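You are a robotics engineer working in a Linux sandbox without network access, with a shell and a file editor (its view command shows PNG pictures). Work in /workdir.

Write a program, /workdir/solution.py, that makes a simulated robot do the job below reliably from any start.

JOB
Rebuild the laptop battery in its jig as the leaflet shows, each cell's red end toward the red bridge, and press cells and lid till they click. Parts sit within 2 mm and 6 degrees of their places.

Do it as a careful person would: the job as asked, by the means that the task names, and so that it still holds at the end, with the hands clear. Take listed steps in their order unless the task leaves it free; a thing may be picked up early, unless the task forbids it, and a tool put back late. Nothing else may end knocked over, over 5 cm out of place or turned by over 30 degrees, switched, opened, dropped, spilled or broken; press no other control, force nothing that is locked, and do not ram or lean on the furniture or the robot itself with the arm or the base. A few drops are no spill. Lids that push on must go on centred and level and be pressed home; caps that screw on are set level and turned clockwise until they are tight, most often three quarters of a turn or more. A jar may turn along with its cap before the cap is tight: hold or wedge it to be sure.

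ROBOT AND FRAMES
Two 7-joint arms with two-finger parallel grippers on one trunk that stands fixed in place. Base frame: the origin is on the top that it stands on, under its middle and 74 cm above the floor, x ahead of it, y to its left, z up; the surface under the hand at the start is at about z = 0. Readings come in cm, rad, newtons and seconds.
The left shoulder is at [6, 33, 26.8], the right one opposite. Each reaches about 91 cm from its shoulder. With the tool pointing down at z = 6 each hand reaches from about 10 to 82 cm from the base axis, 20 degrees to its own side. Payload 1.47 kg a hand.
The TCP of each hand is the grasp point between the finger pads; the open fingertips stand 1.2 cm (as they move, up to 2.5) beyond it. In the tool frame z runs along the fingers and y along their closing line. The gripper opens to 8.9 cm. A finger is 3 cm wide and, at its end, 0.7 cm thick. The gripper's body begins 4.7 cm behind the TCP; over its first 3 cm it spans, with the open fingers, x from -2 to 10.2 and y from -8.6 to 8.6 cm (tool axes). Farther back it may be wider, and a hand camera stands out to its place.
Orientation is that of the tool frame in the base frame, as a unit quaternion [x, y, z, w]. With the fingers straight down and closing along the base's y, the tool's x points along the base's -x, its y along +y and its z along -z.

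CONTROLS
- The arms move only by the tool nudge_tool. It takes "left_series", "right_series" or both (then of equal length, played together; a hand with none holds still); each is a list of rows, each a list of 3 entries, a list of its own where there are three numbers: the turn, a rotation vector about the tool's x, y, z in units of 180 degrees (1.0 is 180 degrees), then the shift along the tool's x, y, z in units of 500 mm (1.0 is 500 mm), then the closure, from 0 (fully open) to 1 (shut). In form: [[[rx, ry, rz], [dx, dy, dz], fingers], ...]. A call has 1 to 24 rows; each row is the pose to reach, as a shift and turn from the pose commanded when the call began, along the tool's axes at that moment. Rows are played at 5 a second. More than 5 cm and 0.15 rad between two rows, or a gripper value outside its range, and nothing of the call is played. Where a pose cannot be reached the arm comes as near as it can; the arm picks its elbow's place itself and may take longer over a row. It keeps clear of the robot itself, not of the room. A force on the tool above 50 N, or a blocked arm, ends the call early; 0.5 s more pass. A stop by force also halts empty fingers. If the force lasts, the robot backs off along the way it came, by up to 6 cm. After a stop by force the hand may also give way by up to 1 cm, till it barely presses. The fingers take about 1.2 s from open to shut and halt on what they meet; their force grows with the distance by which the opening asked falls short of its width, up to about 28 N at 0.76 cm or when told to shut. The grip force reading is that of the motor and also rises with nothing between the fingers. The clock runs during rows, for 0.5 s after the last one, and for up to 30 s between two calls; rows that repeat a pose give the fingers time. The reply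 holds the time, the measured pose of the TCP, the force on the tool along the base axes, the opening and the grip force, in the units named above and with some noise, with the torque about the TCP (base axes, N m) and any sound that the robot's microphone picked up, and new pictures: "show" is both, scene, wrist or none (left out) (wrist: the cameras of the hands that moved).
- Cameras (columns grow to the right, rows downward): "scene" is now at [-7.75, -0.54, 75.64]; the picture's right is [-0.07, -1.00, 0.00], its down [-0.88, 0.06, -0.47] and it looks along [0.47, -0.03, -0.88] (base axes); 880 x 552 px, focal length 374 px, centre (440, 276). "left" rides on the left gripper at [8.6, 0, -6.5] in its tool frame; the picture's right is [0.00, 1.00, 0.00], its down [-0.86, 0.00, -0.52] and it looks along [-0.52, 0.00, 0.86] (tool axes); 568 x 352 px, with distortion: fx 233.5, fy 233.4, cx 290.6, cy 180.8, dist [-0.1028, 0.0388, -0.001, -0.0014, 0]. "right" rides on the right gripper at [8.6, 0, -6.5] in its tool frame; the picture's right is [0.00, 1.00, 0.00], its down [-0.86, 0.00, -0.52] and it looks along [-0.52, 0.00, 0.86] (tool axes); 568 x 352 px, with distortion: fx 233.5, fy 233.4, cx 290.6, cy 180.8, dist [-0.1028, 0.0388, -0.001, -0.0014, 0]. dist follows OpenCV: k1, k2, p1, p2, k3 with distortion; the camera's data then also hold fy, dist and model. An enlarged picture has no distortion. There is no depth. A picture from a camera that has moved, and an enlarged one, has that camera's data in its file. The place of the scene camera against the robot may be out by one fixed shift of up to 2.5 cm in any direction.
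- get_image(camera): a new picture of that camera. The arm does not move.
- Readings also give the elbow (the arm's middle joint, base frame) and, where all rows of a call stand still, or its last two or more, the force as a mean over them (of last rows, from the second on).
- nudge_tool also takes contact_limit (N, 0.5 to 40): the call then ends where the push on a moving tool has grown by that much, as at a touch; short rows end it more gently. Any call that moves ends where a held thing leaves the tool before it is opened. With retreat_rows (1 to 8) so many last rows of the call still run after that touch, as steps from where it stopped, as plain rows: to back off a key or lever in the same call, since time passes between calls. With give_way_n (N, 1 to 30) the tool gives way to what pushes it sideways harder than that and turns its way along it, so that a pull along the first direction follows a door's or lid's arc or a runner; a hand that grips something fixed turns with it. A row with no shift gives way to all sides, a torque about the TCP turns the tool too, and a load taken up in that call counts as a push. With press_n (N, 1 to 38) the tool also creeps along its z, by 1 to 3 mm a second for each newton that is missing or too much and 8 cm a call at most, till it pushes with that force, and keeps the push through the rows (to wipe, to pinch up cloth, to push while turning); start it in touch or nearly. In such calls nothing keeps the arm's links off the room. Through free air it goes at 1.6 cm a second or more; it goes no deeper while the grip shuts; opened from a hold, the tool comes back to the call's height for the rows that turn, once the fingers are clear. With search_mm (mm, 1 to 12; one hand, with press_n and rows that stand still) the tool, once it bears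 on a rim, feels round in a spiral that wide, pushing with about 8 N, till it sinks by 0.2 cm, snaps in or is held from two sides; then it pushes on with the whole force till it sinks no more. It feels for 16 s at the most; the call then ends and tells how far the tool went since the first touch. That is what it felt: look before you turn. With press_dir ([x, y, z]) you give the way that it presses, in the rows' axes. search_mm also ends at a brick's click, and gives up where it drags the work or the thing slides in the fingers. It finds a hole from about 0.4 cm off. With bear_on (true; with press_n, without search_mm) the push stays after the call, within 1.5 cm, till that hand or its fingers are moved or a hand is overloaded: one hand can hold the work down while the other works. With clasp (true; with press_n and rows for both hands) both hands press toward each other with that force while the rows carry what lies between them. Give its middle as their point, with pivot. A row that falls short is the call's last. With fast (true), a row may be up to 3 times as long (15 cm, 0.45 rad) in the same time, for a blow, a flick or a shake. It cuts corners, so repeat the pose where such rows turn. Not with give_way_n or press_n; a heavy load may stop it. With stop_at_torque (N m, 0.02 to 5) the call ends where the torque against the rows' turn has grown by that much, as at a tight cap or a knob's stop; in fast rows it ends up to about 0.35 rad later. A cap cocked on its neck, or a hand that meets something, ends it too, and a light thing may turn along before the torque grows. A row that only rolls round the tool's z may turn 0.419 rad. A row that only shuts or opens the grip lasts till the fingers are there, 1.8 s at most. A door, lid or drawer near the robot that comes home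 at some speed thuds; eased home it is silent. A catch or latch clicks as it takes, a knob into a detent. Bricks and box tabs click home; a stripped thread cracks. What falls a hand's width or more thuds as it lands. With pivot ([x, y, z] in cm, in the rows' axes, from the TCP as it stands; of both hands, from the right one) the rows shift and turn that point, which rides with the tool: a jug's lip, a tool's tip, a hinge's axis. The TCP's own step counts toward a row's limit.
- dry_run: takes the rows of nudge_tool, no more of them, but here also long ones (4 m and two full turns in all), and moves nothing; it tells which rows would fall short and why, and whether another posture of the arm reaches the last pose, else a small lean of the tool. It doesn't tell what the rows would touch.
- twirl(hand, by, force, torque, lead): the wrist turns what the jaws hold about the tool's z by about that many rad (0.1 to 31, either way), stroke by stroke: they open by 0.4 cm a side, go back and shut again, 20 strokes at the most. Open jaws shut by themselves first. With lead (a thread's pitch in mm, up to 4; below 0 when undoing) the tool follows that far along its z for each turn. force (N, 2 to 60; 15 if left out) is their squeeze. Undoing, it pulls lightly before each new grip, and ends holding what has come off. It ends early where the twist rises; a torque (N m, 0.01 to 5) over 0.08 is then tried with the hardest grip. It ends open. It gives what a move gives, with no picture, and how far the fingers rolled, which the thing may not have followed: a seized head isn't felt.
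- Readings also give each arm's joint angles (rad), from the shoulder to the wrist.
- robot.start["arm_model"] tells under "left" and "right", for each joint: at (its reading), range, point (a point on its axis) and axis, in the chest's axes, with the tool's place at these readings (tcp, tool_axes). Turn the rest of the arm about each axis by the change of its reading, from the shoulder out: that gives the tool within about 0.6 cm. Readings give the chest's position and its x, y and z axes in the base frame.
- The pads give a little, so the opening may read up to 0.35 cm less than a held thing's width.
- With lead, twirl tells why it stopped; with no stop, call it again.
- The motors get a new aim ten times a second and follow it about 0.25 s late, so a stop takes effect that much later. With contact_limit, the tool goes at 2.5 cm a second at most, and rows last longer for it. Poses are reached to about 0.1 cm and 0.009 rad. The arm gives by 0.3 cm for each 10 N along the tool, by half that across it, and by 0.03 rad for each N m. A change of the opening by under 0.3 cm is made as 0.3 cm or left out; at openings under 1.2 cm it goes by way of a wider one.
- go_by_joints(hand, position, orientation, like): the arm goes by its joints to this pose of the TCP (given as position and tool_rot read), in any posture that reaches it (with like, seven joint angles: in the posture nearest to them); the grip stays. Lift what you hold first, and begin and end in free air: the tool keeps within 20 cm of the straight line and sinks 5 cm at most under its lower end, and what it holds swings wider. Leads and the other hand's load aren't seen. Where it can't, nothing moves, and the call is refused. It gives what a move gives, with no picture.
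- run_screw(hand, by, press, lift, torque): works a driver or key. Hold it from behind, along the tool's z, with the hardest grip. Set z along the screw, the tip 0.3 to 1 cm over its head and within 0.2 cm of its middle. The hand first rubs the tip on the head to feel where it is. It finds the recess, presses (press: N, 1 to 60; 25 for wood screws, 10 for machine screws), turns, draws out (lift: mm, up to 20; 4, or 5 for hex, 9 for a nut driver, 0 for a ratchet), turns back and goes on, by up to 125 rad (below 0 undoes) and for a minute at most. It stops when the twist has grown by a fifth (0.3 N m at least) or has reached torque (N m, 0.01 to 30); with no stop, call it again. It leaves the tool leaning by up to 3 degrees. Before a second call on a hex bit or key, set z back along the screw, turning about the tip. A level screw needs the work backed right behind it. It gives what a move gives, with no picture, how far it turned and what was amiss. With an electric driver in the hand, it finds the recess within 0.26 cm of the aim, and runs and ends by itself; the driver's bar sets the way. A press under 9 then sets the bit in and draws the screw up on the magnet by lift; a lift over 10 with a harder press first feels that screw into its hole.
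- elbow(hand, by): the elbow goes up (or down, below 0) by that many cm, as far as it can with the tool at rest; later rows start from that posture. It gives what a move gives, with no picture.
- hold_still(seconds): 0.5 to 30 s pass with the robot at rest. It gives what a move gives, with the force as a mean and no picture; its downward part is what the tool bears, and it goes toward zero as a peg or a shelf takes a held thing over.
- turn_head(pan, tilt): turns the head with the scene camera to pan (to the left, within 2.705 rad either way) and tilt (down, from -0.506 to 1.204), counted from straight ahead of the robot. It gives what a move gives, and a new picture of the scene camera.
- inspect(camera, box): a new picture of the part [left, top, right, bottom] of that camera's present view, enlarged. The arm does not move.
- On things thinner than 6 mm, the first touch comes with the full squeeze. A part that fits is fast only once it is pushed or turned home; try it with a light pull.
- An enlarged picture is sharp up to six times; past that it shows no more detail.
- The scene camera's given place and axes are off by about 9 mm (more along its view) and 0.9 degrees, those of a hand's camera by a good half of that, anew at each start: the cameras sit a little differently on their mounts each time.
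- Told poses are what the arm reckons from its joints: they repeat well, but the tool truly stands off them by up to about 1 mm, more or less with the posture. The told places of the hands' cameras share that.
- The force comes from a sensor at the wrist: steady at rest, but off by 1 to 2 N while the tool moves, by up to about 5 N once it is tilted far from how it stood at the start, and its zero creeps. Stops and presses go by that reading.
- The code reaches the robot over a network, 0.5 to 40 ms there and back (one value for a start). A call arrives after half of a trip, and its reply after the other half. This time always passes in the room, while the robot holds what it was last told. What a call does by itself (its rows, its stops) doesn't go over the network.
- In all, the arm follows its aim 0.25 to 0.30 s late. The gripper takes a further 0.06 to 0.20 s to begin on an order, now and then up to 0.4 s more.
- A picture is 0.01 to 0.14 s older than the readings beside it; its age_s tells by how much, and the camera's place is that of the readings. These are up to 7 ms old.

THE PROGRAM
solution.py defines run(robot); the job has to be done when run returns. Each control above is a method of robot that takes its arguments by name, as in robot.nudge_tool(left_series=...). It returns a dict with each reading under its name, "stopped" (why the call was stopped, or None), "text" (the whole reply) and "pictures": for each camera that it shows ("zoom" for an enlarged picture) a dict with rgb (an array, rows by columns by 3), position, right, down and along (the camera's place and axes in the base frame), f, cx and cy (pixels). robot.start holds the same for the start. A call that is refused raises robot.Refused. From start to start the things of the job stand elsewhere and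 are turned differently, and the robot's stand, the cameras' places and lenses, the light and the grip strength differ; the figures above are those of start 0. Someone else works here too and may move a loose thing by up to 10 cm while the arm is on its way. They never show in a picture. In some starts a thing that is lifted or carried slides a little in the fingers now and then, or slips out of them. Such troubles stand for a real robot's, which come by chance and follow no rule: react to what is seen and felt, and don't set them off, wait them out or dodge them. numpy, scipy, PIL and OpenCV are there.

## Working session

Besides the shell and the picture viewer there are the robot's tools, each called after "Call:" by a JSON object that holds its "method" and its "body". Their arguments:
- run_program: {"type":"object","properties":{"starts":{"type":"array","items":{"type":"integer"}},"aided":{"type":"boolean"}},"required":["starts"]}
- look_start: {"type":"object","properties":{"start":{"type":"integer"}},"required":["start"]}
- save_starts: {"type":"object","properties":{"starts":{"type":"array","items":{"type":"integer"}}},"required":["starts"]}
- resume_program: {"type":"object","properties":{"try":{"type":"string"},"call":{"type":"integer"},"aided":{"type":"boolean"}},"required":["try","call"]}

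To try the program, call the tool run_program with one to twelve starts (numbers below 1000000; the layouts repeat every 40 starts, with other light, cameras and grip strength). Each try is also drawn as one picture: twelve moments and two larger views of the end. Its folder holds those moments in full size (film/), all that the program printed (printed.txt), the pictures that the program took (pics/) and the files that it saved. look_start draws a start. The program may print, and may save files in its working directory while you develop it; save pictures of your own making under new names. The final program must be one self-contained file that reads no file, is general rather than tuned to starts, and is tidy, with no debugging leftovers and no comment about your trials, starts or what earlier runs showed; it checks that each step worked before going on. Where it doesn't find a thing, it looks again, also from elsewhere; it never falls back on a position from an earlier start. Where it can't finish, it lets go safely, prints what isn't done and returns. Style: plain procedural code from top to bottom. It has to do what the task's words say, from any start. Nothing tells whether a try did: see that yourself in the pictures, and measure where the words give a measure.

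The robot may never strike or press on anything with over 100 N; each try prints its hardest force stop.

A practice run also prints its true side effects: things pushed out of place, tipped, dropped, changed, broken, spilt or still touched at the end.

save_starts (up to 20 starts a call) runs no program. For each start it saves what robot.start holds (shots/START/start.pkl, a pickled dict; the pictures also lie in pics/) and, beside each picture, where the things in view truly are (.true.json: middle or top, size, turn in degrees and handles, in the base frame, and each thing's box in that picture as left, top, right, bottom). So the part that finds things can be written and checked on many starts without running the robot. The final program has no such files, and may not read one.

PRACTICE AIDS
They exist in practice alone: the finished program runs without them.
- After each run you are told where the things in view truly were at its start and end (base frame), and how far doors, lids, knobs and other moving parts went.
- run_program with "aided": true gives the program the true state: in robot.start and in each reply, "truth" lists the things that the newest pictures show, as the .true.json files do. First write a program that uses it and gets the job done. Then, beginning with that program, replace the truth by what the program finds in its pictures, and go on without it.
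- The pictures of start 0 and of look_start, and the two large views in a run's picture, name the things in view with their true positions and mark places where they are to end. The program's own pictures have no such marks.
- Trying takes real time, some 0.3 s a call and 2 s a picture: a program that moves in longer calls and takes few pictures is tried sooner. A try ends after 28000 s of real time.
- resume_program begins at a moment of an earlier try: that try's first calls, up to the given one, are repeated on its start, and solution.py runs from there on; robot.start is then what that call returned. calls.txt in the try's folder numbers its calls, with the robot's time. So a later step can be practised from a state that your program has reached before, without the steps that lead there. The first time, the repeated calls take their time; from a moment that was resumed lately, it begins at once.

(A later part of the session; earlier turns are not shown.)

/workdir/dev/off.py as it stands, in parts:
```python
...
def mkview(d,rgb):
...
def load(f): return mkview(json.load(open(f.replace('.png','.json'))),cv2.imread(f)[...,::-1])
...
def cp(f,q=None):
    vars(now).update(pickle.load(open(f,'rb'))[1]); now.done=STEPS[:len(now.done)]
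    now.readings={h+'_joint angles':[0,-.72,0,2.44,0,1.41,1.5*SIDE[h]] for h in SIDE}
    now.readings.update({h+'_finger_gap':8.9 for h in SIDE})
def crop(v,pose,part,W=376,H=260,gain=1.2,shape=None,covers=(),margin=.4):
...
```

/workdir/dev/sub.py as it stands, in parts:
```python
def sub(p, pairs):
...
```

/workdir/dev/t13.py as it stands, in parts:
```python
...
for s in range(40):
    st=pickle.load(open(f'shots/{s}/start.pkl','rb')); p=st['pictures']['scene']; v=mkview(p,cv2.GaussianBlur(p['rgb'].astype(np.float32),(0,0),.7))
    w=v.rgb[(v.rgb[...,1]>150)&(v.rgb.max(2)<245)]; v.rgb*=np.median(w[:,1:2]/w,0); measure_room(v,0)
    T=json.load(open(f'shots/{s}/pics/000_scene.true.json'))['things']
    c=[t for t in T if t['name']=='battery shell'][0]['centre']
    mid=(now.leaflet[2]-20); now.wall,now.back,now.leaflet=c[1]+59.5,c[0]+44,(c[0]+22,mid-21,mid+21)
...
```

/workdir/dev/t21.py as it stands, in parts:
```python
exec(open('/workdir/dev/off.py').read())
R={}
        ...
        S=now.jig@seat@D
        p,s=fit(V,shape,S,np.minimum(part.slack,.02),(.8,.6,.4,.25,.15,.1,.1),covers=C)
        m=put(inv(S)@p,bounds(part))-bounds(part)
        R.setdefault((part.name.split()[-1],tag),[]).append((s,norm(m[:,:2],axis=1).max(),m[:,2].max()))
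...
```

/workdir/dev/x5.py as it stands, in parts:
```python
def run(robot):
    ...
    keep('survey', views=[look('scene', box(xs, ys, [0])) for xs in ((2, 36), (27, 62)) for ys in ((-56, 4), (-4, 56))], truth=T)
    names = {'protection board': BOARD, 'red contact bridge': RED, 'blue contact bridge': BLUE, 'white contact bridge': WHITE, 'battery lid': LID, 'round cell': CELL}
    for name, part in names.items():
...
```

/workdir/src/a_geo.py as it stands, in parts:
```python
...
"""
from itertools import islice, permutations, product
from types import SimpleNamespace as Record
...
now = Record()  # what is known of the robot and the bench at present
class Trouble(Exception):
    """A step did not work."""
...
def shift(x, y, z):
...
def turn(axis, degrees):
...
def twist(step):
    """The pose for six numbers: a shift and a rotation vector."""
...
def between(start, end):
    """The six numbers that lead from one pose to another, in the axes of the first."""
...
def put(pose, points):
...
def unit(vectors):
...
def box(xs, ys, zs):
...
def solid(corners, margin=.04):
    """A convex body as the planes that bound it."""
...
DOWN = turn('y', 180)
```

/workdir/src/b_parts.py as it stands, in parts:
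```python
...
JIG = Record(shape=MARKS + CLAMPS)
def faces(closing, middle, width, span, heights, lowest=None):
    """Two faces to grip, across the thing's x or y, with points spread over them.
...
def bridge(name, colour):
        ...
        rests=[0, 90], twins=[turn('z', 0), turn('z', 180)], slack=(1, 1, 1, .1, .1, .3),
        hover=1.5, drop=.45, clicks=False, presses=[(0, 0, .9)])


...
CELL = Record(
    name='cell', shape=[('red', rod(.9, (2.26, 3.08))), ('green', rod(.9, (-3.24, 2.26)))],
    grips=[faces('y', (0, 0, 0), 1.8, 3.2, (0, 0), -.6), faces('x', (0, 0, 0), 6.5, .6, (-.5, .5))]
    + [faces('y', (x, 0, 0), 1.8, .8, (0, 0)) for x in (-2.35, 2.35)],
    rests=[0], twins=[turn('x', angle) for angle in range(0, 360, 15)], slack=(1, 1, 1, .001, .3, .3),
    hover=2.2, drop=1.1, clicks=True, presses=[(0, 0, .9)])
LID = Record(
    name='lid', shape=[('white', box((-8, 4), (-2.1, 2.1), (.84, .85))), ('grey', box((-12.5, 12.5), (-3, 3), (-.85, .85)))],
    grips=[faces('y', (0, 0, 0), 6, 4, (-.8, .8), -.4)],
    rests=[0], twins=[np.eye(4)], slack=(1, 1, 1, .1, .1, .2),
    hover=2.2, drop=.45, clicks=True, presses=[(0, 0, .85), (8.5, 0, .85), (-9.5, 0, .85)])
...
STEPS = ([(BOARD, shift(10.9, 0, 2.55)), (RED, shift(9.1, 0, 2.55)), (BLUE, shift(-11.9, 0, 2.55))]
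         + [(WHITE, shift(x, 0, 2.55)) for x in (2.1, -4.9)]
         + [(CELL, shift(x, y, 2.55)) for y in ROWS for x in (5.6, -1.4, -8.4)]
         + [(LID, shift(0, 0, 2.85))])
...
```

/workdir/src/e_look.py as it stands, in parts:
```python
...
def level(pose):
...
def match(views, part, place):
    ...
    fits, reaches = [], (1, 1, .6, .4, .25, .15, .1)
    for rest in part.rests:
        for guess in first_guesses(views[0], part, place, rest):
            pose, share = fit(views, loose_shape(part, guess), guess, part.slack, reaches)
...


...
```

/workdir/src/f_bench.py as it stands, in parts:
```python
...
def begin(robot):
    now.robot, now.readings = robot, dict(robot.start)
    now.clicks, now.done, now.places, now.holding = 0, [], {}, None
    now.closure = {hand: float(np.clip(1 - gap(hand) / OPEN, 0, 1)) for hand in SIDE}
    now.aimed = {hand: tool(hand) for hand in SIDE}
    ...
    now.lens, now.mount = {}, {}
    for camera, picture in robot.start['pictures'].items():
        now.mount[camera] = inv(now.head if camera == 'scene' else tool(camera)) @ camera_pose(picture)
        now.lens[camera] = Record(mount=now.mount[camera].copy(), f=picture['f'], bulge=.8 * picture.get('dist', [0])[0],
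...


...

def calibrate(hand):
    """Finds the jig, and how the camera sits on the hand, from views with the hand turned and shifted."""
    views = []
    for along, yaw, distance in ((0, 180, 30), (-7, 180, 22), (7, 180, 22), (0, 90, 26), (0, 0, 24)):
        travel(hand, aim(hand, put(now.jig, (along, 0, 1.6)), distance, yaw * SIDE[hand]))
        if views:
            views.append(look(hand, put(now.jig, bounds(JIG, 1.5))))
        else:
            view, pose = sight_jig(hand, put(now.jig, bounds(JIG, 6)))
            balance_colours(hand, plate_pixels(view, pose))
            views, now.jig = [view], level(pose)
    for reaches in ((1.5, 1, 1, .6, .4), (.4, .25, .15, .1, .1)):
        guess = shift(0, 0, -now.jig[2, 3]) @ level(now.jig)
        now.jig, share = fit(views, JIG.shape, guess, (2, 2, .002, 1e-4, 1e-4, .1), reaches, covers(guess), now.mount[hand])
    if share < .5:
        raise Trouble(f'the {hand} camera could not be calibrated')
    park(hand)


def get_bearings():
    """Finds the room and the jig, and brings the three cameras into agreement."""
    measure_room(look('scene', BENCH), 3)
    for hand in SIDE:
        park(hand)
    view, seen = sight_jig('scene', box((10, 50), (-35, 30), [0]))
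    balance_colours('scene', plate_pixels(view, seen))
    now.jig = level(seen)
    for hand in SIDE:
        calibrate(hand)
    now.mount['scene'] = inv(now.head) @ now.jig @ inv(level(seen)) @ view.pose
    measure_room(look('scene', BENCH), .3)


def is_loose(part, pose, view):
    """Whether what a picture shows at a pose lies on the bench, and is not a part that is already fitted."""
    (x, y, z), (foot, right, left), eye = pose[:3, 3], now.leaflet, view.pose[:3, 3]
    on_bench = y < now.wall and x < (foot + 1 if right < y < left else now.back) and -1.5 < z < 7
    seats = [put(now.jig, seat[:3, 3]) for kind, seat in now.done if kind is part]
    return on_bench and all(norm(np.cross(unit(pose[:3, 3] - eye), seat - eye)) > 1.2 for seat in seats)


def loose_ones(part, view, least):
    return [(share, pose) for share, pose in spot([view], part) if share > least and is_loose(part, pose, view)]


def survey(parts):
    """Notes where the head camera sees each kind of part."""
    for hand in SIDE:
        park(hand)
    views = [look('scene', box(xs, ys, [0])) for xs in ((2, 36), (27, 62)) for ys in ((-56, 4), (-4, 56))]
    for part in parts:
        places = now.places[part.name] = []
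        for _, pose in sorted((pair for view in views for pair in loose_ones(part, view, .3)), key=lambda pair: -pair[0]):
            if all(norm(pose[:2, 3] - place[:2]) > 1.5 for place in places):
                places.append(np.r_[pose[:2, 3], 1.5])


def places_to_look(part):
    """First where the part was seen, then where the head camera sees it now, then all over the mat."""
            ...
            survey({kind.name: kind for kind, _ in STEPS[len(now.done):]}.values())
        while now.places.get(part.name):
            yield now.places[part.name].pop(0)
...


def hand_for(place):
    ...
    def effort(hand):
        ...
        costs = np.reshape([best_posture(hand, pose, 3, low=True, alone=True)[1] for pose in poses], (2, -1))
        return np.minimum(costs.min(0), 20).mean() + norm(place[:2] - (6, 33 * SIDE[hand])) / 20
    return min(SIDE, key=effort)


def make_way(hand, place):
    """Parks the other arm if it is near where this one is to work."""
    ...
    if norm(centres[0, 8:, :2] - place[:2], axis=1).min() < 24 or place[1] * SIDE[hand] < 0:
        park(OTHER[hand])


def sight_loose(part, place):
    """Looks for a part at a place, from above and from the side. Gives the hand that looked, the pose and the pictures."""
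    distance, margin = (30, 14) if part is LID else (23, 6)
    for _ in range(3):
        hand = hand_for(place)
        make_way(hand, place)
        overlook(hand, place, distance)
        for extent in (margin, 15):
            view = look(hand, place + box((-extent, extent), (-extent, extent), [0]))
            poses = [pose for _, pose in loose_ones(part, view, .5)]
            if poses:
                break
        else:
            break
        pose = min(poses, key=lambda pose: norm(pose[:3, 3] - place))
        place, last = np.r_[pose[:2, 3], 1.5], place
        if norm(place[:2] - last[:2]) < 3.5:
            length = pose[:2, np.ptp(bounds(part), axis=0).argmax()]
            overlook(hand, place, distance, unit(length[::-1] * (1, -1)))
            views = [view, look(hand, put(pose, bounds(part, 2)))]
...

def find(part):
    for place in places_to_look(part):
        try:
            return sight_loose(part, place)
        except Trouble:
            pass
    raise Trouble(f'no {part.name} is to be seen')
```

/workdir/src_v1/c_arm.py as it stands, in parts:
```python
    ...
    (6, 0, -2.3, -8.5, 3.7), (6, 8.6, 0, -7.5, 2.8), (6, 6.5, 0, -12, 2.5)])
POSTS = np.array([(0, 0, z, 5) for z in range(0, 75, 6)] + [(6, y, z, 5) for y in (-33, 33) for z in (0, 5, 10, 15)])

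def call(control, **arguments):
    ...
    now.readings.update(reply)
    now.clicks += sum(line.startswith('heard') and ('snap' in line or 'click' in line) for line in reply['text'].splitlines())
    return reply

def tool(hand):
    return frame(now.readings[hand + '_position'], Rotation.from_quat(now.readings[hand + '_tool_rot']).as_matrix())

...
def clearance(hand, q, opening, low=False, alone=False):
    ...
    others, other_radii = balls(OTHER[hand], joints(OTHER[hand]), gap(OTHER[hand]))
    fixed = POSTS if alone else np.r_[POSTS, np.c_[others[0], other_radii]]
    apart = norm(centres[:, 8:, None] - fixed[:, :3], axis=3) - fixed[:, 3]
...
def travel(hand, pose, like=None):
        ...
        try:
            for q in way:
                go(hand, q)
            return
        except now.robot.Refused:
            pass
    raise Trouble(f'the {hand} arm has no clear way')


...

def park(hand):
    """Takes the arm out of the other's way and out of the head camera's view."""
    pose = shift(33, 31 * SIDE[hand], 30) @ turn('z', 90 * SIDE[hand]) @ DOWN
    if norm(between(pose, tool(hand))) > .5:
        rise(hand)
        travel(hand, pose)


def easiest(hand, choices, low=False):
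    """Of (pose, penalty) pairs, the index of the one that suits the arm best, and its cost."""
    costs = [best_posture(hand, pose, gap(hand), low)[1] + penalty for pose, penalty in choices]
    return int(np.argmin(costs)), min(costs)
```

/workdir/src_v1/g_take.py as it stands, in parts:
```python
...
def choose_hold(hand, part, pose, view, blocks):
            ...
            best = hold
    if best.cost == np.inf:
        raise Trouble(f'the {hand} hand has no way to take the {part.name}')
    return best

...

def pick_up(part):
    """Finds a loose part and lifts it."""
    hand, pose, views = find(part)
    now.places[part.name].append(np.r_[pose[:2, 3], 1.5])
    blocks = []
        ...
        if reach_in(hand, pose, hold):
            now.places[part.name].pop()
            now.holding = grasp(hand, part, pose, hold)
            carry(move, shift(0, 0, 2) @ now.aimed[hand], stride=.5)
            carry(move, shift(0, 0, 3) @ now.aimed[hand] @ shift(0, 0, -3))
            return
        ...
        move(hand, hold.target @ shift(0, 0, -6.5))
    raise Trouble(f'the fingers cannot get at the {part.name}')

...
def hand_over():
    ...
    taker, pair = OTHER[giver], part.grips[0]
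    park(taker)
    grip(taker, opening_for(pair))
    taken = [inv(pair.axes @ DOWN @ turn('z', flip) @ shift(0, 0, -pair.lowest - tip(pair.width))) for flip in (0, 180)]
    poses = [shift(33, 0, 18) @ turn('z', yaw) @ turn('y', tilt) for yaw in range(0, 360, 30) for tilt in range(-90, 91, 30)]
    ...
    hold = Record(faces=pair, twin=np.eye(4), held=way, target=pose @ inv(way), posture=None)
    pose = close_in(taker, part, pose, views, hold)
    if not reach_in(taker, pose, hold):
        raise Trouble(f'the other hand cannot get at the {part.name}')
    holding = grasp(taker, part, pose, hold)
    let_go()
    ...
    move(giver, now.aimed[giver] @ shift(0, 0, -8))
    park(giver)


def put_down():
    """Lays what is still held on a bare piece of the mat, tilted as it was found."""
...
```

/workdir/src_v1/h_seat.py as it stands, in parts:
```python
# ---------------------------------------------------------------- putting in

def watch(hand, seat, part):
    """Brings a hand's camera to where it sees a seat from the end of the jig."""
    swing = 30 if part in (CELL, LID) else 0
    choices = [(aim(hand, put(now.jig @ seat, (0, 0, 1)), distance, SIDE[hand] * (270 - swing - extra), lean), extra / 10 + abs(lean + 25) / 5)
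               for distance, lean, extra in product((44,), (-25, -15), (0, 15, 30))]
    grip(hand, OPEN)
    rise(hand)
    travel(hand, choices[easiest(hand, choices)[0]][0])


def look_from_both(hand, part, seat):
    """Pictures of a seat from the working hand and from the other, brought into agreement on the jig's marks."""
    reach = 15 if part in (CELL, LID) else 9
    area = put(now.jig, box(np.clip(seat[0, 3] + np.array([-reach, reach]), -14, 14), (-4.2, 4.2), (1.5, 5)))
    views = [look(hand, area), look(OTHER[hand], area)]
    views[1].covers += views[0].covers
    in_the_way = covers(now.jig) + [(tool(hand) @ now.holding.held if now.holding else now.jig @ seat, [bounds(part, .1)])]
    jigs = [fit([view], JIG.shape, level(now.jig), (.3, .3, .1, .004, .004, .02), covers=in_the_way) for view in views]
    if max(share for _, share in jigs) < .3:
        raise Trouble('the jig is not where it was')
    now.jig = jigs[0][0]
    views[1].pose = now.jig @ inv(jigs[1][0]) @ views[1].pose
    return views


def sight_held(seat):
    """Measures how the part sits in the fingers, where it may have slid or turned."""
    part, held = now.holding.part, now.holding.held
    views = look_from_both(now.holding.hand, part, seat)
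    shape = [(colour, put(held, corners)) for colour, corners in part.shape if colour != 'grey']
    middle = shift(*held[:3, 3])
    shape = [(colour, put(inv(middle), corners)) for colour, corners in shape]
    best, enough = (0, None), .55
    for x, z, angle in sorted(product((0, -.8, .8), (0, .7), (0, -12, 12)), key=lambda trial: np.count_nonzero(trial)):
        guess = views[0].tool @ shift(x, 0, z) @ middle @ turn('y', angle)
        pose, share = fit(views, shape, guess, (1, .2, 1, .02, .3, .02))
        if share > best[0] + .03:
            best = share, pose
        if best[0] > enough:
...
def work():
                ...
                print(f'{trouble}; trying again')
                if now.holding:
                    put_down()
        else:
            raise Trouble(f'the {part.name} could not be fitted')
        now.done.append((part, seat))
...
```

```bash
cd /workdir && python3 - <<'E'
s=open('dev/t21.py').read()
s=s.replace("        m=put(inv(S)","        p2,s2=fit(V,shape,S,part.slack,(1,1,.6,.4,.25,.15,.1),covers=C)\n        if s2>s+.15: p,s=p2,s2\n        m=put(inv(S)").replace("(.8,.6,.4,.25,.15,.1,.1)","(.25,.15,.1,.1)")
open('dev/t21.py','w').write(s)
E
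python3 dev/t21.py
```

```text
('board', 'as is') 3 share 0.81 aside [0.03 0.04 0.05] above [-0.01 -0.    0.01  0.02]
('board', 'z+.4') 3 share 0.8 aside [0.04 0.04 0.06] above [0.39 0.39 0.41 0.42]
('board', 'z+.8') 3 share 0.8 aside [0.04 0.04 0.06] above [0.79 0.79 0.81 0.82]
('board', 'tilt') 3 share 0.77 aside [0.06 0.08 0.09] above [0.12 0.12 0.13 0.18]
('board', 'x+.5') 3 share 0.79 aside [0.51 0.54 0.54] above [-0.01 -0.01  0.01  0.02]
('bridge', 'as is') 12 share 0.62 aside [0.01 0.04 0.11] above [-0.01 -0.01  0.    0.03]
('bridge', 'z+.4') 12 share 0.64 aside [0.01 0.05 0.12] above [0.39 0.39 0.4  0.45]
('bridge', 'z+.8') 12 share 0.43 aside [0.01 0.05 1.43] above [0.   0.01 0.79 1.67]
('bridge', 'tilt') 12 share 0.64 aside [0.06 0.08 0.14] above [0.12 0.14 0.2  0.22]
('bridge', 'x+.5') 12 share 0.36 aside [0.05 0.51 0.61] above [-0.01 -0.01  0.    0.05]
('cell', 'as is') 32 share 0.53 aside [0.02 0.06 0.31] above [-0.18 -0.01  0.02  0.09]
('cell', 'z+.4') 32 share 0.52 aside [0.03 0.13 0.52] above [0.2  0.35 0.44 0.73]
('cell', 'z+.8') 32 share 0.52 aside [0.03 0.12 0.48] above [0.6  0.75 0.84 1.1 ]
('cell', 'tilt') 32 share 0.5 aside [0.06 0.16 0.37] above [0.05 0.17 0.24 0.43]
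('cell', 'x+.5') 32 share 0.52 aside [0.45 0.57 0.79] above [-0.11 -0.05  0.04  0.23]
('lid', 'as is') 4 share 0.88 aside [0.06 0.07 0.1 ] above [0.04 0.04 0.14 0.26]
('lid', 'z+.4') 4 share 0.93 aside [0.05 0.11 0.12] above [0.44 0.45 0.54 0.64]
('lid', 'z+.8') 4 share 0.93 aside [0.05 0.11 0.12] above [0.84 0.85 0.94 1.04]
('lid', 'tilt') 4 share 0.88 aside [0.06 0.08 0.12] above [0.36 0.37 0.47 0.58]
('lid', 'x+.5') 4 share 0.93 aside [0.42 0.48 0.55] above [0.04 0.05 0.14 0.24]
```

```bash
cd /workdir && cat > /tmp/e3.py <<'E'
import sys; sys.path.insert(0,'/workdir/dev')
from sub import sub
sub('src/c_arm.py',[
("    now.clicks += sum(line.startswith('heard') and ('snap' in line or 'click' in line) for line in reply['text'].splitlines())",
 "    now.clicked |= any(line.startswith('heard') and ('snap' in line or 'click' in line) for line in reply['text'].splitlines())"),
("POSTS = np.array([(0, 0, z, 5) for","POSTS = np.array([(0, 0, z, 7) for"),
("np.c_[others[0], other_radii]]","np.c_[others[0], other_radii + now.berth]]"),
(("def park(","def easiest("),'''def park(hand):
    """Takes the arm up, out of the other's way and out of the head camera's view."""
    pose = shift(28, 33 * SIDE[hand], 50) @ turn('z', 90 * SIDE[hand]) @ DOWN
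    if norm(between(pose, tool(hand))) > .5:
        rise(hand)
        travel(hand, pose)
    now.watching = False


def park_both():
    """The hand that is farther from the jig goes first."""
    for hand in sorted(SIDE, key=lambda hand: -tool(hand)[2, 3]):
        park(hand)


''')])
sub('src/f_bench.py',[
("    now.clicks, now.done, now.places, now.holding = 0, [], {}, None\n",
 "    now.done, now.places, now.holding, now.clicked = [], {part.name: [] for part, _ in STEPS}, None, False\n    now.berth, now.shunned = 3, None\n"),
(("def calibrate(","def is_loose("),'''def calibrate(hand):
    """Finds the jig, and how the camera sits on the hand, from views with the hand turned and shifted."""
    views = []
    for along, yaw, distance in ((0, 180, 30), (-7, 180, 22), (7, 180, 22), (0, 90, 26), (0, 0, 24)):
        choices = [(aim(hand, put(now.jig, (along, 0, 1.6)), distance, (yaw + swing) * SIDE[hand], lean), abs(swing) / 5 + lean / 3)
                   for swing, lean in product((0, -30, 30), (0, 15))]
        travel(hand, choices[easiest(hand, choices)[0]][0])
        if views:
            views.append(look(hand, put(now.jig, bounds(JIG, 1.5))))
        else:
            view, pose = sight_jig(hand, put(now.jig, bounds(JIG, 6)))
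            balance_colours(hand, plate_pixels(view, pose))
            views, now.jig = [view], level(pose)
    mount = now.lens[hand].mount.copy()
    for reaches in ((1.5, 1, 1, .6, .4), (.4, .25, .15, .1, .1)):
        guess = shift(0, 0, -now.jig[2, 3]) @ level(now.jig)
        now.jig, share = fit(views, JIG.shape, guess, (2, 2, .002, 1e-4, 1e-4, .1), reaches, covers(guess), mount)
    if share < .5:
        raise Trouble(f'the {hand} camera could not be calibrated')
    now.mount[hand], now.jigs[hand] = mount, now.jig
    park(hand)


def find_jig():
    """Finds the jig with the head camera, to start with or after it has been moved."""
    park_both()
    view, seen = sight_jig('scene', box((8, 52), (-38, 32), [0]))
    now.jig = level(seen)
    now.jigs = dict.fromkeys(SIDE, now.jig)
    return view, seen


def get_bearings():
    """Finds the room and the jig, and brings the three cameras into agreement."""
    measure_room(look('scene', BENCH), 3)
    balance_colours('scene', plate_pixels(*find_jig()))
    for hand in SIDE:
        calibrate(hand)
    view, seen = sight_jig('scene', put(now.jig, bounds(JIG, 5)))
    now.mount['scene'] = inv(now.head) @ now.jig @ inv(level(seen)) @ view.pose
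    measure_room(look('scene', BENCH), .3)


# ---------------------------------------------------------------- finding a part

'''),
(("def loose_ones(","def places_to_look("),'''def loose_ones(part, view, least):
    return [(pose, share, patch) for pose, share, patch in spot(view, part)
            if share > least and is_loose(part, pose, view) and confirms(view, part, pose)]


def survey(parts):
    """Notes where the head camera sees each kind of part."""
    park_both()
    views = [look('scene', box(xs, ys, [0])) for xs in ((2, 36), (27, 62)) for ys in ((-56, 4), (-4, 56))]
    for part in parts:
        places = now.places[part.name] = []
        for pose, _, _ in sorted((one for view in views for one in loose_ones(part, view, .3)), key=lambda one: -one[1]):
            if all(norm(pose[:2, 3] - place[:2]) > 1.5 for place in places):
                places.append(np.r_[pose[:2, 3], 1.5])


'''),
("while now.places.get(part.name):","while now.places[part.name]:"),
("norm(place[:2] - (6, 33 * SIDE[hand])) / 20\n","norm(place[:2] - (6, 33 * SIDE[hand])) / 20 + 10 * (hand == now.shunned)\n"),
(("def make_way(","def sight_loose("),""),
(("        make_way(hand, place)","def find(part"),'''        park(OTHER[hand])
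        overlook(hand, place, distance)
        for extent in (margin, 15):
            view = look(hand, place + box((-extent, extent), (-extent, extent), [0]))
            seen = loose_ones(part, view, .5)
            if seen:
                break
        else:
            break
        pose, _, patch = min(seen, key=lambda one: norm(one[0][:2, 3] - place[:2]) - 8 * one[1])
        place, last = np.r_[pose[:2, 3], 1.5], place
        if norm(place - last) < 3.5:
            length = pose[:2, np.ptp(bounds(part), axis=0).argmax()]
            overlook(hand, place, distance, unit(length[::-1] * (1, -1)))
            views = [view, look(hand, put(pose, bounds(part, 2)))]
            pose, _ = match(views, part, patch)
            if all(confirms(view, part, pose) for view in views):
                return hand, pose, views
    raise Trouble(f'no {part.name} is there')


''')])
sub('src/e_look.py',[
('''    for rest in part.rests:
        for guess in first_guesses(views[0], part, place, rest):''','''    higher = place + 1.6 * unit(views[0].pose[:3, 3] - place)
    for rest, start in product(part.rests, (place, higher)[:len(views)]):
        for guess in first_guesses(views[0], part, start, rest):''')])
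sub('src/g_take.py',[
("    if best.cost == np.inf:\n","    if best.cost == np.inf:\n        now.shunned = hand\n"),
('''def pick_up(part):
    """Finds a loose part and lifts it."""
    hand, pose, views = find(part)
''','''def pick_up(hand, part, pose, views):
    """Lifts a part. Where the fingers meet something, it tries another hold."""
'''),
("            now.places[part.name].pop()\n            now.holding = grasp(hand, part, pose, hold)\n","            now.holding = grasp(hand, part, pose, hold)\n            now.places[part.name].pop()\n"),
("    raise Trouble(f'the fingers cannot get at","    now.shunned = hand\n    raise Trouble(f'the fingers cannot get at"),
("    park(taker)\n    grip(taker, opening_for(pair))\n","    grip(taker, opening_for(pair))\n"),
("    pose = close_in(taker, part, pose, views, hold)\n","    now.berth = 0\n    pose = close_in(taker, part, pose, views, hold)\n"),
("    park(giver)\n","    park(giver)\n    now.berth = 3\n"),
])
open('src/g_take.py','a').write('''
def fetch(hand, part, pose, views):
    """Gets hold of a part in a way in which it can be put in. A cell is first laid out in the open if need be."""
    now.clicked, now.presses = False, 0
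    pick_up(hand, part, pose, views)
    if part is CELL and not now.holding.faces.final:
        put_down()
        pick_up(*find(part))
    elif not now.holding.faces.final:
        hand_over()
    if not now.holding.faces.final:
        raise Trouble(f'the {part.name} is not held as the jig needs it')

''')
sub('src/g_take.py',[("def pick_up(hand, part, pose, views)","def pick_up(part, hand, pose, views)"),("def fetch(hand, part, pose, views)","def fetch(part, hand, pose, views)"),("    pick_up(hand, part, pose, views)","    pick_up(part, hand, pose, views)"),("pick_up(*find(part))","pick_up(part, *find(part))")])
open('src/h_seat.py','w').write('''# ---------------------------------------------------------------- putting in

def watch(hand, part, seat):
    """Brings a hand's camera to where it sees a seat from the end of the jig."""
    swing = 30 if part in (CELL, LID) else 0
    choices = [(aim(hand, put(now.jig @ seat, (0, 0, 1)), 44, SIDE[hand] * (270 - swing - extra), lean), extra / 10 + (lean + 25) / 5)
               for lean, extra in product((-25, -15), (0, 15, 30))]
    grip(hand, OPEN)
    travel(hand, choices[easiest(hand, choices)[0]][0])
    now.watching = True


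def look_from_both(hand, part, seat):
    """Pictures of a seat from the working hand and from the other, brought into agreement on the jig's marks."""
    reach = 15 if part in (CELL, LID) else 9
    area = put(now.jig, box(np.clip(seat[0, 3] + np.array([-reach, reach]), -14, 14), (-4.2, 4.2), (1.5, 5)))
    views = [look(hand, area), look(OTHER[hand], area)]
    views[1].covers += views[0].covers
    place = tool(hand) @ now.holding.held if now.holding else now.jig @ seat
    in_the_way = covers(now.jig) + [solid(put(place, bounds(part, .1)))]
    (own, own_share), (other, other_share) = [
        fit([view], JIG.shape, level(now.jig), (.3, .3, .1, .004, .004, .02), covers=in_the_way) for view in views]
    if other_share < .3:
        raise Trouble('the jig is not where it was')
    if own_share > .3:
        now.jig = now.jigs[hand] = own
    views[1].pose = now.jig @ inv(other) @ views[1].pose
    return views


def shape_at_jig(part):
    """The lid's grey does not stand out against the jig."""
    return [piece for piece in part.shape if piece[0] != 'grey']


def sight_held(seat):
    """Measures how the part sits in the fingers, where it may have slid or turned."""
    part, held = now.holding.part, now.holding.held
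    views = look_from_both(now.holding.hand, part, seat)
    closing = abs(held[1, :3]) > .7
    slack = np.minimum(np.r_[np.where(closing, .2, 1), np.where(closing, .3, .01)], np.multiply(part.slack, 3))
    middle, best, best_share = shift(*held[:3, 3]), None, .3
    for x, z, angle in sorted(product((0, -.8, .8), (0, .7), (0, -12, 12)), key=np.count_nonzero):
        guess = views[0].tool @ shift(x, 0, z) @ middle @ turn('y', angle) @ inv(middle) @ held
        pose, share = fit(views, shape_at_jig(part), guess, slack)
        if share > best_share + .03:
            best, best_share = pose, share
        if best_share > .7:
            break
    if best is None:
        raise Trouble(f'the {part.name} cannot be made out in the fingers')
    now.holding.held = inv(views[0].tool) @ best


def insert(seat):
    """Lowers the held part into its seat and lets it go there. If it catches on something, it tries a little aside."""
    hand, part = now.holding.hand, now.holding.part
    now.jig = now.jigs[hand]
    twin, cost = seat_pose(hand, part, now.holding.held, seat)
    if cost == np.inf:
        raise Trouble(f'the {part.name} cannot be put in as it is held')

    def over_seat(height, x=0, y=0):
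        return shift(0, 0, height) @ now.jig @ shift(x, y, 0) @ seat @ twin @ inv(now.holding.held)

    rise(hand)
    carry(travel, over_seat(7))
    watch(OTHER[hand], part, seat)
    carry(move, over_seat(part.hover + .3), contact_limit=4)
    for x, y in ((0, 0), (0, 0), (0, .08), (0, -.08), (.08, 0), (-.08, 0), (0, .15), (0, -.15)):
        sight_held(seat)
        if norm(between(tool(hand), over_seat(part.hover + .3)) * (1, 1, .5, 10, 10, 10)) > .7:
            carry(move, over_seat(part.hover + .3), contact_limit=4)
            sight_held(seat)
        carry(move, over_seat(part.hover - .2, x, y), contact_limit=5)
        carry(move, over_seat(-.2, x, y), stride=.12, contact_limit=5)
        if put(inv(now.jig @ seat) @ tool(hand), now.holding.held[:3, 3])[2] < part.drop:
            let_go()
            move(hand, now.aimed[hand] @ shift(0, 0, -5.5))
            return hand
        carry(move, over_seat(part.hover + .3))
    raise Trouble(f'the {part.name} does not go in')


def sight_seated(hand, part, seat):
    """The pose of a part in or on its seat. It counts as off the seat only if that explains the pictures better."""
    views = look_from_both(hand, part, seat)
    shape, home, in_the_way = shape_at_jig(part), now.jig @ seat, covers(now.jig)
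    pose, share = fit(views, shape, home, np.minimum(part.slack, .02), (.25, .15, .1, .1), in_the_way)
    for height in (0, .8):
        other, other_share = fit(views, shape, shift(0, 0, height) @ home, part.slack, (1, 1, .6, .4, .25, .15, .1), in_the_way)
        if other_share > share + .15:
            pose, share = other, other_share
    if share < .5:
        raise Trouble(f'the {part.name} cannot be made out in its seat')
    return pose


def verdict(part, seat, pose):
    """Whether a part in this pose is 'home', in its seat but still to be 'pressed', or 'out'."""
    moved = min((put(inv(now.jig @ seat) @ pose @ twin, bounds(part)) - bounds(part) for twin in part.twins), key=norm)
    aside, above = norm(moved[:, :2], axis=1).max(), moved[:, 2].max()
    if aside < .4 and above < .17 + .08 * now.presses and (now.clicked or now.presses == 2 or not part.clicks):
        return 'home'
    return 'pressed' if aside < .6 and above < 1.3 and now.presses < 2 else 'out'


def press(hand, part, seat):
    """Pushes the part home with the shut fingertips, no harder than its click needs."""
    grip(hand, .05)
    attitudes = [turn('z', yaw) @ DOWN @ shift(0, 0, -tip(0)) for yaw in ((0, 180) if part in (CELL, LID) else (90, 270))]
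    overs = [now.jig @ seat @ shift(0, 0, 8) @ attitude for attitude in attitudes]
    if now.watching:
        index = np.argmin([norm(between(tool(hand), over)[3:]) for over in overs])
    else:
        index, _ = easiest(hand, [(over, 0) for over in overs])
        travel(hand, overs[index])
        watch(OTHER[hand], part, seat)
    for place in part.presses:
        pose = now.jig @ seat @ shift(*place) @ attitudes[index]
        move(hand, shift(0, 0, 2.5) @ pose)
        move(hand, shift(0, 0, -.5) @ pose, stride=.25, contact_limit=3)
        for force in (8, 15, 22, 29, 37) if part.clicks else (8,):
            move(hand, now.aimed[hand], rest=4, press_n=force)
            if now.clicked:
                break
        move(hand, shift(0, 0, 2.5) @ pose)
    move(hand, shift(0, 0, 5) @ pose)
    now.presses += 1


def fit_part(part, seat):
    """One try at a step of the leaflet. After an earlier try the part may already lie in its seat."""
    hand, pose, views = find(part)
    if verdict(part, seat, pose) == 'out':
        fetch(part, hand, pose, views)
        hand = insert(seat)
        pose = sight_seated(hand, part, seat)
    while verdict(part, seat, pose) == 'pressed':
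        press(hand, part, seat)
        pose = sight_seated(hand, part, seat)
    if verdict(part, seat, pose) == 'out':
        raise Trouble(f'the {part.name} is not home')


# ---------------------------------------------------------------- the job

def succeeds(action, *arguments):
    try:
        action(*arguments)
        return True
    except (Trouble, now.robot.Refused) as trouble:
        print(f'{action.__name__}: {trouble}')
        return False


def do_step(part, seat):
    """Tries a step until it has worked. Between tries the hands are emptied and the jig is found anew."""
    now.clicked, now.presses, now.shunned = False, 0, None
    for _ in range(8):
        if succeeds(fit_part, part, seat):
            return True
        if now.holding and not succeeds(put_down):
            break
        succeeds(check_jig)
        now.places[part.name].insert(0, np.r_[put(now.jig, seat[:3, 3])[:2], 1.5])
    return False


def run(robot):
    begin(robot)
    if any(succeeds(get_bearings) for _ in range(3)):
        work()


def work():
    for part, seat in STEPS[len(now.done):]:
        if not do_step(part, seat):
            break
        now.done.append((part, seat))
    succeeds(park_both)
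    if len(now.done) < len(STEPS):
        print('Not fitted:', ', '.join(part.name for part, _ in STEPS[len(now.done):]))

''')
sub('src/b_parts.py',[("hover=1.5, drop=.45, clicks=False","hover=1.5, drop=.7, clicks=False")])
E
python3 /tmp/e3.py; grep -n "get_bearings\|balance" src/*.py | head -20; grep -h "let go at" runs/015_*/printed.txt | cut -c1-120 | head -36
```

```text
src/e_look.py:25:    return Record(rgb=cv2.GaussianBlur(picture['rgb'].astype(np.float32), (0, 0), .7) * lens.balance,
src/f_bench.py:18:                                  centre=np.array([picture['cx'], picture['cy']]), balance=np.ones(3, np.float32),
src/f_bench.py:21:    balance_colours('scene', rgb[(rgb[..., 1] > 150) & (rgb.max(2) < 245)])
src/f_bench.py:39:def balance_colours(camera, greys):
src/f_bench.py:41:    now.lens[camera].balance *= np.median((greys[:, 1:2] + 1.) / (greys + 1.), 0)
src/f_bench.py:80:            balance_colours(hand, plate_pixels(view, pose))
src/f_bench.py:101:def get_bearings():
src/f_bench.py:104:    balance_colours('scene', plate_pixels(*find_jig()))
src/h_seat.py:172:    if any(succeeds(get_bearings) for _ in range(3)):
#54 t=76   let go at [10.89  0.02  2.51  0.16  0.03 -0.02] [-0.1, -0.1, 0.4]
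#79 t=111   let go at [  9.11   0.01   2.89 179.95  -0.03  -0.08] [0.0, 0.1, 0.5]
#120 t=180   let go at [ -6.97  10.93   0.98 123.35   1.12   0.45] [-0.1, 0.5, -0.1]
#156 t=229   let go at [ -11.89   -0.01    2.74 -179.95   -0.01   -0.16] [0.1, 0.9, 0.3]
#182 t=266   let go at [ 2.09  0.01  2.73 -0.12 -0.12 -0.02] [-0.3, 0.2, 0.3]
#208 t=308   let go at [-4.91  0.05  2.59  0.12 -0.14  0.08] [-0.1, 0.8, -0.1]
#236 t=350   let go at [5.52 1.79 2.92 0.02 0.24 0.17] [0.4, 0.0, 0.3]
#271 t=401   let go at [-1.36  1.85  2.76  0.01  0.1   0.2 ] [0.3, 0.5, 0.4]
#309 t=451   let go at [-8.34  1.79  3.11 -0.08 -0.08  0.22] [0.0, 0.5, 0.7]
#344 t=502   let go at [ 5.59 -1.75  3.17 -0.29 -0.03  0.14] [0.0, 0.3, 0.0]
#399 t=574   let go at [-1.38 -1.76  2.89 -0.14 -0.01 -0.04] [0.0, 0.3, -0.1]
#436 t=622   let go at [-8.37 -1.71  3.19  0.01 -0.08  0.08] [0.6, -0.1, 0.0]
#468 t=667   let go at [-0.05  0.03  3.   -0.17  0.2  -0.34] [0.4, -0.7, 1.1]
#59 t=86   let go at [  -5.27    2.28   17.96 -149.95   -0.03   -0.13] [-0.5, -3.4, 0.7]
#71 t=108   let go at [10.95 -0.    2.54 -0.08  0.03 -0.15] [0.3, 0.0, 0.1]
#144 t=195   let go at [ 0.06 10.72  1.3  89.84 10.8  -8.12] [0.2, -0.5, 0.8]
#190 t=261   let go at [ -6.87  10.94   0.23 -76.07  88.93  14.47] [0.3, 0.4, 0.2]
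#217 t=302   let go at [-5.23  2.17 18.01  0.44 60.11  0.49] [0.1, -0.1, 0.0]
#231 t=326   let go at [ 9.05  0.03  2.88  0.04  0.11 -0.12] [0.4, 0.0, 0.9]
#260 t=376   let go at [-11.92   0.     2.58  -0.21  -0.21  -0.06] [-0.2, -0.5, 1.1]
#285 t=417   let go at [ 2.06  0.02  2.56 -0.17  0.19  0.02] [0.1, 0.1, 0.8]
#310 t=453   let go at [ -4.92   0.     2.7  179.85   0.1    0.29] [0.0, -0.4, 1.2]
#337 t=498   let go at [ 5.65  1.77  2.9  -0.17 -0.16  0.01] [0.2, 0.0, 0.7]
#381 t=566   let go at [-1.43  1.8   2.71  0.04  0.07  0.26] [0.2, 0.0, 1.1]
#422 t=628   let go at [-8.37  1.82  3.2  -0.04  0.13  0.21] [1.3, -0.1, 0.3]
#458 t=686   let go at [ 5.6  -1.73  3.12  0.1  -0.17 -0.11] [0.8, 0.3, 0.8]
#543 t=780   let go at [-6.76 11.06  1.25 14.15 -6.6  -0.13] [0.1, -0.1, 0.5]
#59 t=78   let go at [10.93  0.04  2.58  0.03 -0.16  0.05] [0.5, -0.2, 0.5]
#84 t=113   let go at [ 9.1   0.03  2.74  0.03 -0.18  0.02] [0.2, -0.4, 0.7]
#116 t=163   let go at [-11.87   0.01   2.62   0.26   0.09   0.03] [0.5, -0.2, 0.5]
#146 t=204   let go at [ 2.09  0.02  2.54 -0.08 -0.01  0.11] [-0.1, -0.2, 0.4]
#171 t=239   let go at [  -4.92    0.05    2.76 -179.99    0.03    0.01] [0.1, 0.0, 0.6]
#202 t=287   let go at [ 5.59  1.85  3.24  0.11 -0.24 -0.2 ] [0.5, -0.1, 1.0]
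#253 t=368   let go at [-1.33  1.82  3.11  0.1  -0.15 -0.14] [1.2, 0.4, 0.4]
#289 t=416   let go at [-8.39  1.79  3.09 -0.13 -0.11  0.06] [0.7, 0.7, -0.2]
#363 t=533   let go at [-10.11  12.05   0.89 -17.46  -3.8   -0.17] [0.2, 0.5, -0.5]
```

```bash
cd /workdir && cat > /tmp/e4.py <<'E'
import sys; sys.path.insert(0,'/workdir/dev')
from sub import sub
sub('src/c_arm.py',[("other_radii + now.berth]]","other_radii + 1]]"),
(('''    """The hand that is farther''',"def easiest("),'''    for hand in SIDE:
        park(hand)


'''),
("def tool(hand):",'''def succeeds(action, *arguments):
    try:
        action(*arguments)
        return True
    except (Trouble, now.robot.Refused) as trouble:
        print(f'{action.__name__}: {trouble}')
        return False


def tool(hand):''')])
sub('src/h_seat.py',[(("def succeeds(","def do_step("),""),
("        if now.holding and not succeeds(put_down):\n            break\n        succeeds(check_jig)\n","        if now.holding:\n            put_down()\n        succeeds(check_jig)\n")])
sub('src/f_bench.py',[("    now.berth, now.shunned = 3, None\n","    now.jigs = {}\n"),("mount = now.lens[hand].mount.copy()","mount = now.mount[hand].copy()"),
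(("def find_jig(","# -----"),'''def calibrate_head():
    view, seen = sight_jig('scene', put(now.jig, bounds(JIG, 5)))
    balance_colours('scene', plate_pixels(view, seen))
    now.mount['scene'] = inv(now.head) @ now.jig @ inv(level(seen)) @ view.pose


def find_jig():
    """Looks for the jig with the head camera and, failing that, with the hands' cameras from high above."""
    for camera in now.lens:
        park_both()
        if camera in SIDE:
            overlook(camera, np.array([30, 5 * SIDE[camera], 0]), 42)
        with suppress(Trouble):
            return level(sight_jig(camera, box((8, 52), (-38, 32), [0]))[1])
    raise Trouble('the jig is not to be seen')


def check_jig():
    """Takes up the jig's new place if it has been moved."""
    seen = find_jig()
    if norm(between(now.jig, seen) * (1, 1, 0, 0, 0, 15)) > .7:
        now.jig = shift(0, 0, -seen[2, 3]) @ seen
        now.jigs = dict.fromkeys(SIDE, now.jig)


def get_bearings():
    """Finds the room and the jig, and brings the three cameras into agreement."""
    measure_room(look('scene', BENCH), 3)
    now.jig = find_jig()
    for hand in SIDE:
        calibrate(hand)
    succeeds(calibrate_head)
    measure_room(look('scene', BENCH), .3)


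'''),
("    for camera, picture in robot.start['pictures'].items():\n","    for camera in ('scene', *SIDE):\n        picture = robot.start['pictures'][camera]\n"),
('''        try:
            return sight_loose(part, place)
        except Trouble:
            pass
''','''        with suppress(Trouble):
            return sight_loose(part, place)
''')])
sub('src/a_geo.py',[("from itertools","from contextlib import suppress\nfrom itertools")])
sub('src/c_arm.py',[('''        try:
            for q in way:
                go(hand, q)
            return
        except now.robot.Refused:
            pass
''','''        with suppress(now.robot.Refused):
            for q in way:
                go(hand, q)
            return
''')])
sub('src/g_take.py',[("    now.berth = 0\n",""),("    now.berth = 3\n",""),
("    if not reach_in(taker, pose, hold):\n","    if not reach_in(taker, pose, hold):\n        move(taker, now.aimed[taker] @ shift(0, 0, -6.5))\n"),
(("def put_down(","def fetch("),'''def carry_to_bare_mat():
    """Takes what is held to where the head camera sees nothing on the mat, tilted as it was found."""
    hand, part = now.holding.hand, now.holding.part
    rise(hand)
    park(OTHER[hand])
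    view, choices = look('scene', BENCH), []
    for x, y, yaw in product((0, 7, -7), (11, -10.5), range(0, 360, 30)):
        pose = shift(*put(now.jig, (x, y, 11))) @ turn('z', yaw) @ now.holding.attitude
        under = put(pose @ now.holding.held, bounds(part, 2) * np.linspace(0, 1, 8)[:, None, None]).reshape(-1, 3) * (1, 1, 0)
        bare = likeness(sample(view, project(view, put(inv(view.pose), under))[None]), 'mat').mean()
        choices.append((pose, 50 * (1 - bare)))
    carry(travel, choices[easiest(hand, choices)[0]][0])


def put_down():
    """Lowers what is still held until it touches, and opens the hand."""
    hand, part = now.holding.hand, now.holding.part
    if has_hold(hand, now.holding.faces) and (succeeds(carry_to_bare_mat) or has_hold(hand, now.holding.faces)):
        lowest = min(put(now.aimed[hand] @ now.holding.held, corners)[:, 2].min() for _, corners in part.shape)
        if not move(hand, shift(0, 0, 1.5 - lowest) @ now.aimed[hand], contact_limit=4)['stopped']:
            move(hand, shift(0, 0, -2.2) @ now.aimed[hand], stride=.12, contact_limit=2)
        now.places[part.name].insert(0, np.r_[tool(hand)[:2, 3], 1.5])
    let_go()
    rise(hand)


''')])
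E
python3 /tmp/e4.py; cat > dev/ksim.py <<'E'
"""kinematic dry run of the whole program with true poses"""
exec(open('/workdir/dev/off.py').read())
NAMES={'protection board':BOARD,'red contact bridge':RED,'blue contact bridge':BLUE,'white contact bridge':WHITE,'battery lid':LID,'round cell':CELL}
class Robot:
    class Refused(Exception): pass
    def __init__(s,start): s.start=start; s.r={k:v for k,v in start.items() if k!='pictures'}; s.n=0; s.notes=[]; s.path=0
    def reply(s,text=''): s.n+=1; return dict(s.r,stopped=None,text=text)
    def set(s,h,q):
        s.path+=abs(np.array(q)-s.r[h+'_joint angles'])[:6].max()
        a,o=links(h,q); s.r[h+'_joint angles']=list(q); s.r[h+'_position']=o[0,6]; s.r[h+'_tool_rot']=Rotation.from_matrix(a[0,6]).as_quat()
    def go_by_joints(s,hand,position,orientation,like): s.set(hand,like); return s.reply()
    def nudge_tool(s,left_series=None,right_series=None,press_n=None,**k):
        h='left' if left_series else 'right'; rows=left_series or right_series; T=now.aimed[h]; r=rows[-1]
        goal=T@twist(np.r_[np.array(r[1])*50,np.array(r[0])*np.pi]); q0=joints(h)
        s.r[h+'_finger_gap']=(1-r[2])*OPEN if r[2]<1 else G.width
        if norm(between(T,goal))>.01:
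            Q=postures(h,goal)
            if not len(Q): s.notes.append(f'{h} unreachable {goal[:3,3].round()}'); return s.reply()
            q=Q[norm(Q-q0,axis=1).argmin()]; c=clearance(h,q[None],gap(h),True)[0]
            if abs(q-q0).max()>1.0 or c<0: s.notes.append(f'{len(now.done)} {h} jump {abs(q-q0).max():.1f} clear {c:.1f} {goal[:3,3].round()}')
            s.set(h,q); s.r[h+'_position']=goal[:3,3]
        return s.reply('heard: snap' if press_n else '')
G=Record()
blank=lambda cam: Record(rgb=np.full((50,50,3),(60,90,120),np.float32),pose=shift(30,0,90)@DOWN,tool=tool(cam) if cam in SIDE else None,f=30,centre=np.array([25,25]),covers=[])
look=lambda cam,pts: blank(cam)
_room=measure_room
def measure_room(v,m): now.wall,now.back,now.leaflet=G.wall-m,G.back-m,(G.leaf[0]-m,G.leaf[1]-m,G.leaf[2]+m)
sight_jig=lambda cam,a:(blank(cam),G.jig)
balance_colours=lambda *a:0
calibrate_head=lambda:0
fit=lambda views,shape,guess,*a,**k:(guess,1)
spot=lambda v,part:[(p,1,p[:3,3]) for k,p in G.things if k is part]
is_loose=confirms=lambda *a:True
match=lambda views,part,place:min(((p,1) for k,p in G.things if k is part),key=lambda x:norm(x[0][:3,3]-place))
_grasp=grasp
def grasp(hand,part,pose,hold):
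    G.width=hold.faces.width; G.things=[(k,p) for k,p in G.things if p is not pose]; G.log.append(f'{hand[0]}{hold.cost:.0f}' if hasattr(hold,'cost') else 'H'); return _grasp(hand,part,pose,hold)
_put=put_down
def put_down():
    h=now.holding; _put(); p=tool(h.hand)@h.held; p=level(p); p[2,3]=.9 if h.part is not BOARD else 1; G.things.append((h.part,p))
_T=Trouble
class Trouble(_T):
    def __init__(s,m): super().__init__(m); R.notes.append(f'{len(now.done)} {m} in {sys._getframe(2).f_code.co_name}')
_bp=best_posture
_travel=travel
def travel(hand,pose,like=None):
    c=best_posture(hand,pose,gap(hand))[1]
    if 7<c<np.inf and like is None: R.notes.append(f'{len(now.done)} {hand} cost {c:.0f} {sys._getframe(1).f_code.co_name}')
    _travel(hand,pose,like)
print=lambda *a,**k:0
import builtins
for s in eval(sys.argv[1]):
    t0=time.time(); st=pickle.load(open(f'shots/{s}/start.pkl','rb')); p=st['pictures']['scene']; v=mkview(p,cv2.GaussianBlur(p['rgb'].astype(np.float32),(0,0),.7))
    w=v.rgb[(v.rgb[...,1]>150)&(v.rgb.max(2)<245)]; v.rgb*=np.median(w[:,1:2]/w,0); _room(v,0)
    T=json.load(open(f'shots/{s}/pics/000_scene.true.json'))['things']; c=[t for t in T if t['name']=='battery shell'][0]['centre']
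    mid=now.leaflet[2]-20; G.wall,G.back,G.leaf=c[1]+59.5,c[0]+44,(c[0]+22,mid-21,mid+21); G.jig=shift(*c[:2],0)@turn('z',-90); G.log=[]
    G.things=[(NAMES[t['name']],shift(*t['centre'])@turn('z',t['yaw'])) for t in T if t['name'] in NAMES]
    missing=12-len(G.things)
    while sum(k is CELL for k,_ in G.things)<6: G.things.append((CELL,shift(c[0]+3,c[1]+30,2.5)))
    R=Robot(st); run(R)
    builtins.print(s,'done',len(now.done),'calls',R.n,f'path {R.path:.0f} {time.time()-t0:.0f}s',' '.join(G.log),'|',' ; '.join(R.notes)[:int(sys.argv[2]) if len(sys.argv)>2 else 300],flush=True)
E
python3 dev/ksim.py "[0,5]" 900
```

```text
0 done 0 calls 5 path 3 2s  | 0 the left arm has no clear way in travel ; 0 the left arm has no clear way in travel ; 0 the left arm has no clear way in travel
5 done 12 calls 325 path 82 8s r1 r1 l1 r2 r1 l2 l1 l2 r3 l2 l1 r1 | 9 left jump 1.1 clear 7.5 [29.  1.  8.]
```

```bash
cd /workdir && cat > /tmp/d.py <<'E'
import sys; sys.argv=['','[0]','10']
exec(open('/workdir/dev/ksim.py').read())
P=builtins.print
P(joints('left'),joints('right'),now.wall,now.leaflet)
for along,yaw,dist in ((0, 180, 30), (-7, 180, 22), (7, 180, 22), (0, 90, 26), (0, 0, 24)):
    pose=aim('left',put(now.jig,(along,0,1.6)),dist,yaw); Q=postures('left',pose); q,c=best_posture('left',pose,8.9)
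    P(pose[:3,3],len(Q),c,q,clearance('left',Q,8.9).max(),clearance('left',Q,8.9,alone=True).max(), len(list(routes('left',q))) if c<99 else 0)
E
python3 /tmp/d.py
```

```text
0 done 0 calls 5 path 3 2s  | 0 the left
[-0.251 -0.656  0.113  1.786  0.076  2.007 -1.7  ] [ 0.118 -0.649 -0.054  1.787 -0.036  2.003 -1.51 ] 46.3 (49.8, np.float64(-32.2288887776763), np.float64(15.771111222323697))
[ 37.627 -10.015  20.877] 81 0.7034455125377297 [ 0.769  0.232  0.185  1.812 -0.047  1.102  0.97 ] 8.298517814287841 8.298517814287841 0
[33.494 -3.017 14.027] 112 0.7076966522633807 [ 0.584  0.064  0.338  2.239 -0.028  0.842  0.94 ] 8.12911652515269 8.12911652515269 1
[ 33.494 -17.017  14.027] 78 0.8712160256792703 [ 0.93   0.425  0.16   1.743 -0.079  0.98   1.12 ] 7.721602048091697 7.721602048091697 1
[ 30.984 -14.961  17.452] 79 0.5382956318943867 [ 0.932  0.288  0.176  1.838 -0.058  1.021 -0.44 ] 7.154550527817037 7.51798576082475 1
[ 27.072 -10.384  15.74 ] 78 0.4674540517373267 [ 0.926  0.125  0.199  2.106 -0.031  0.913 -2.   ] 6.324025024560797 6.324025024560797 0
```

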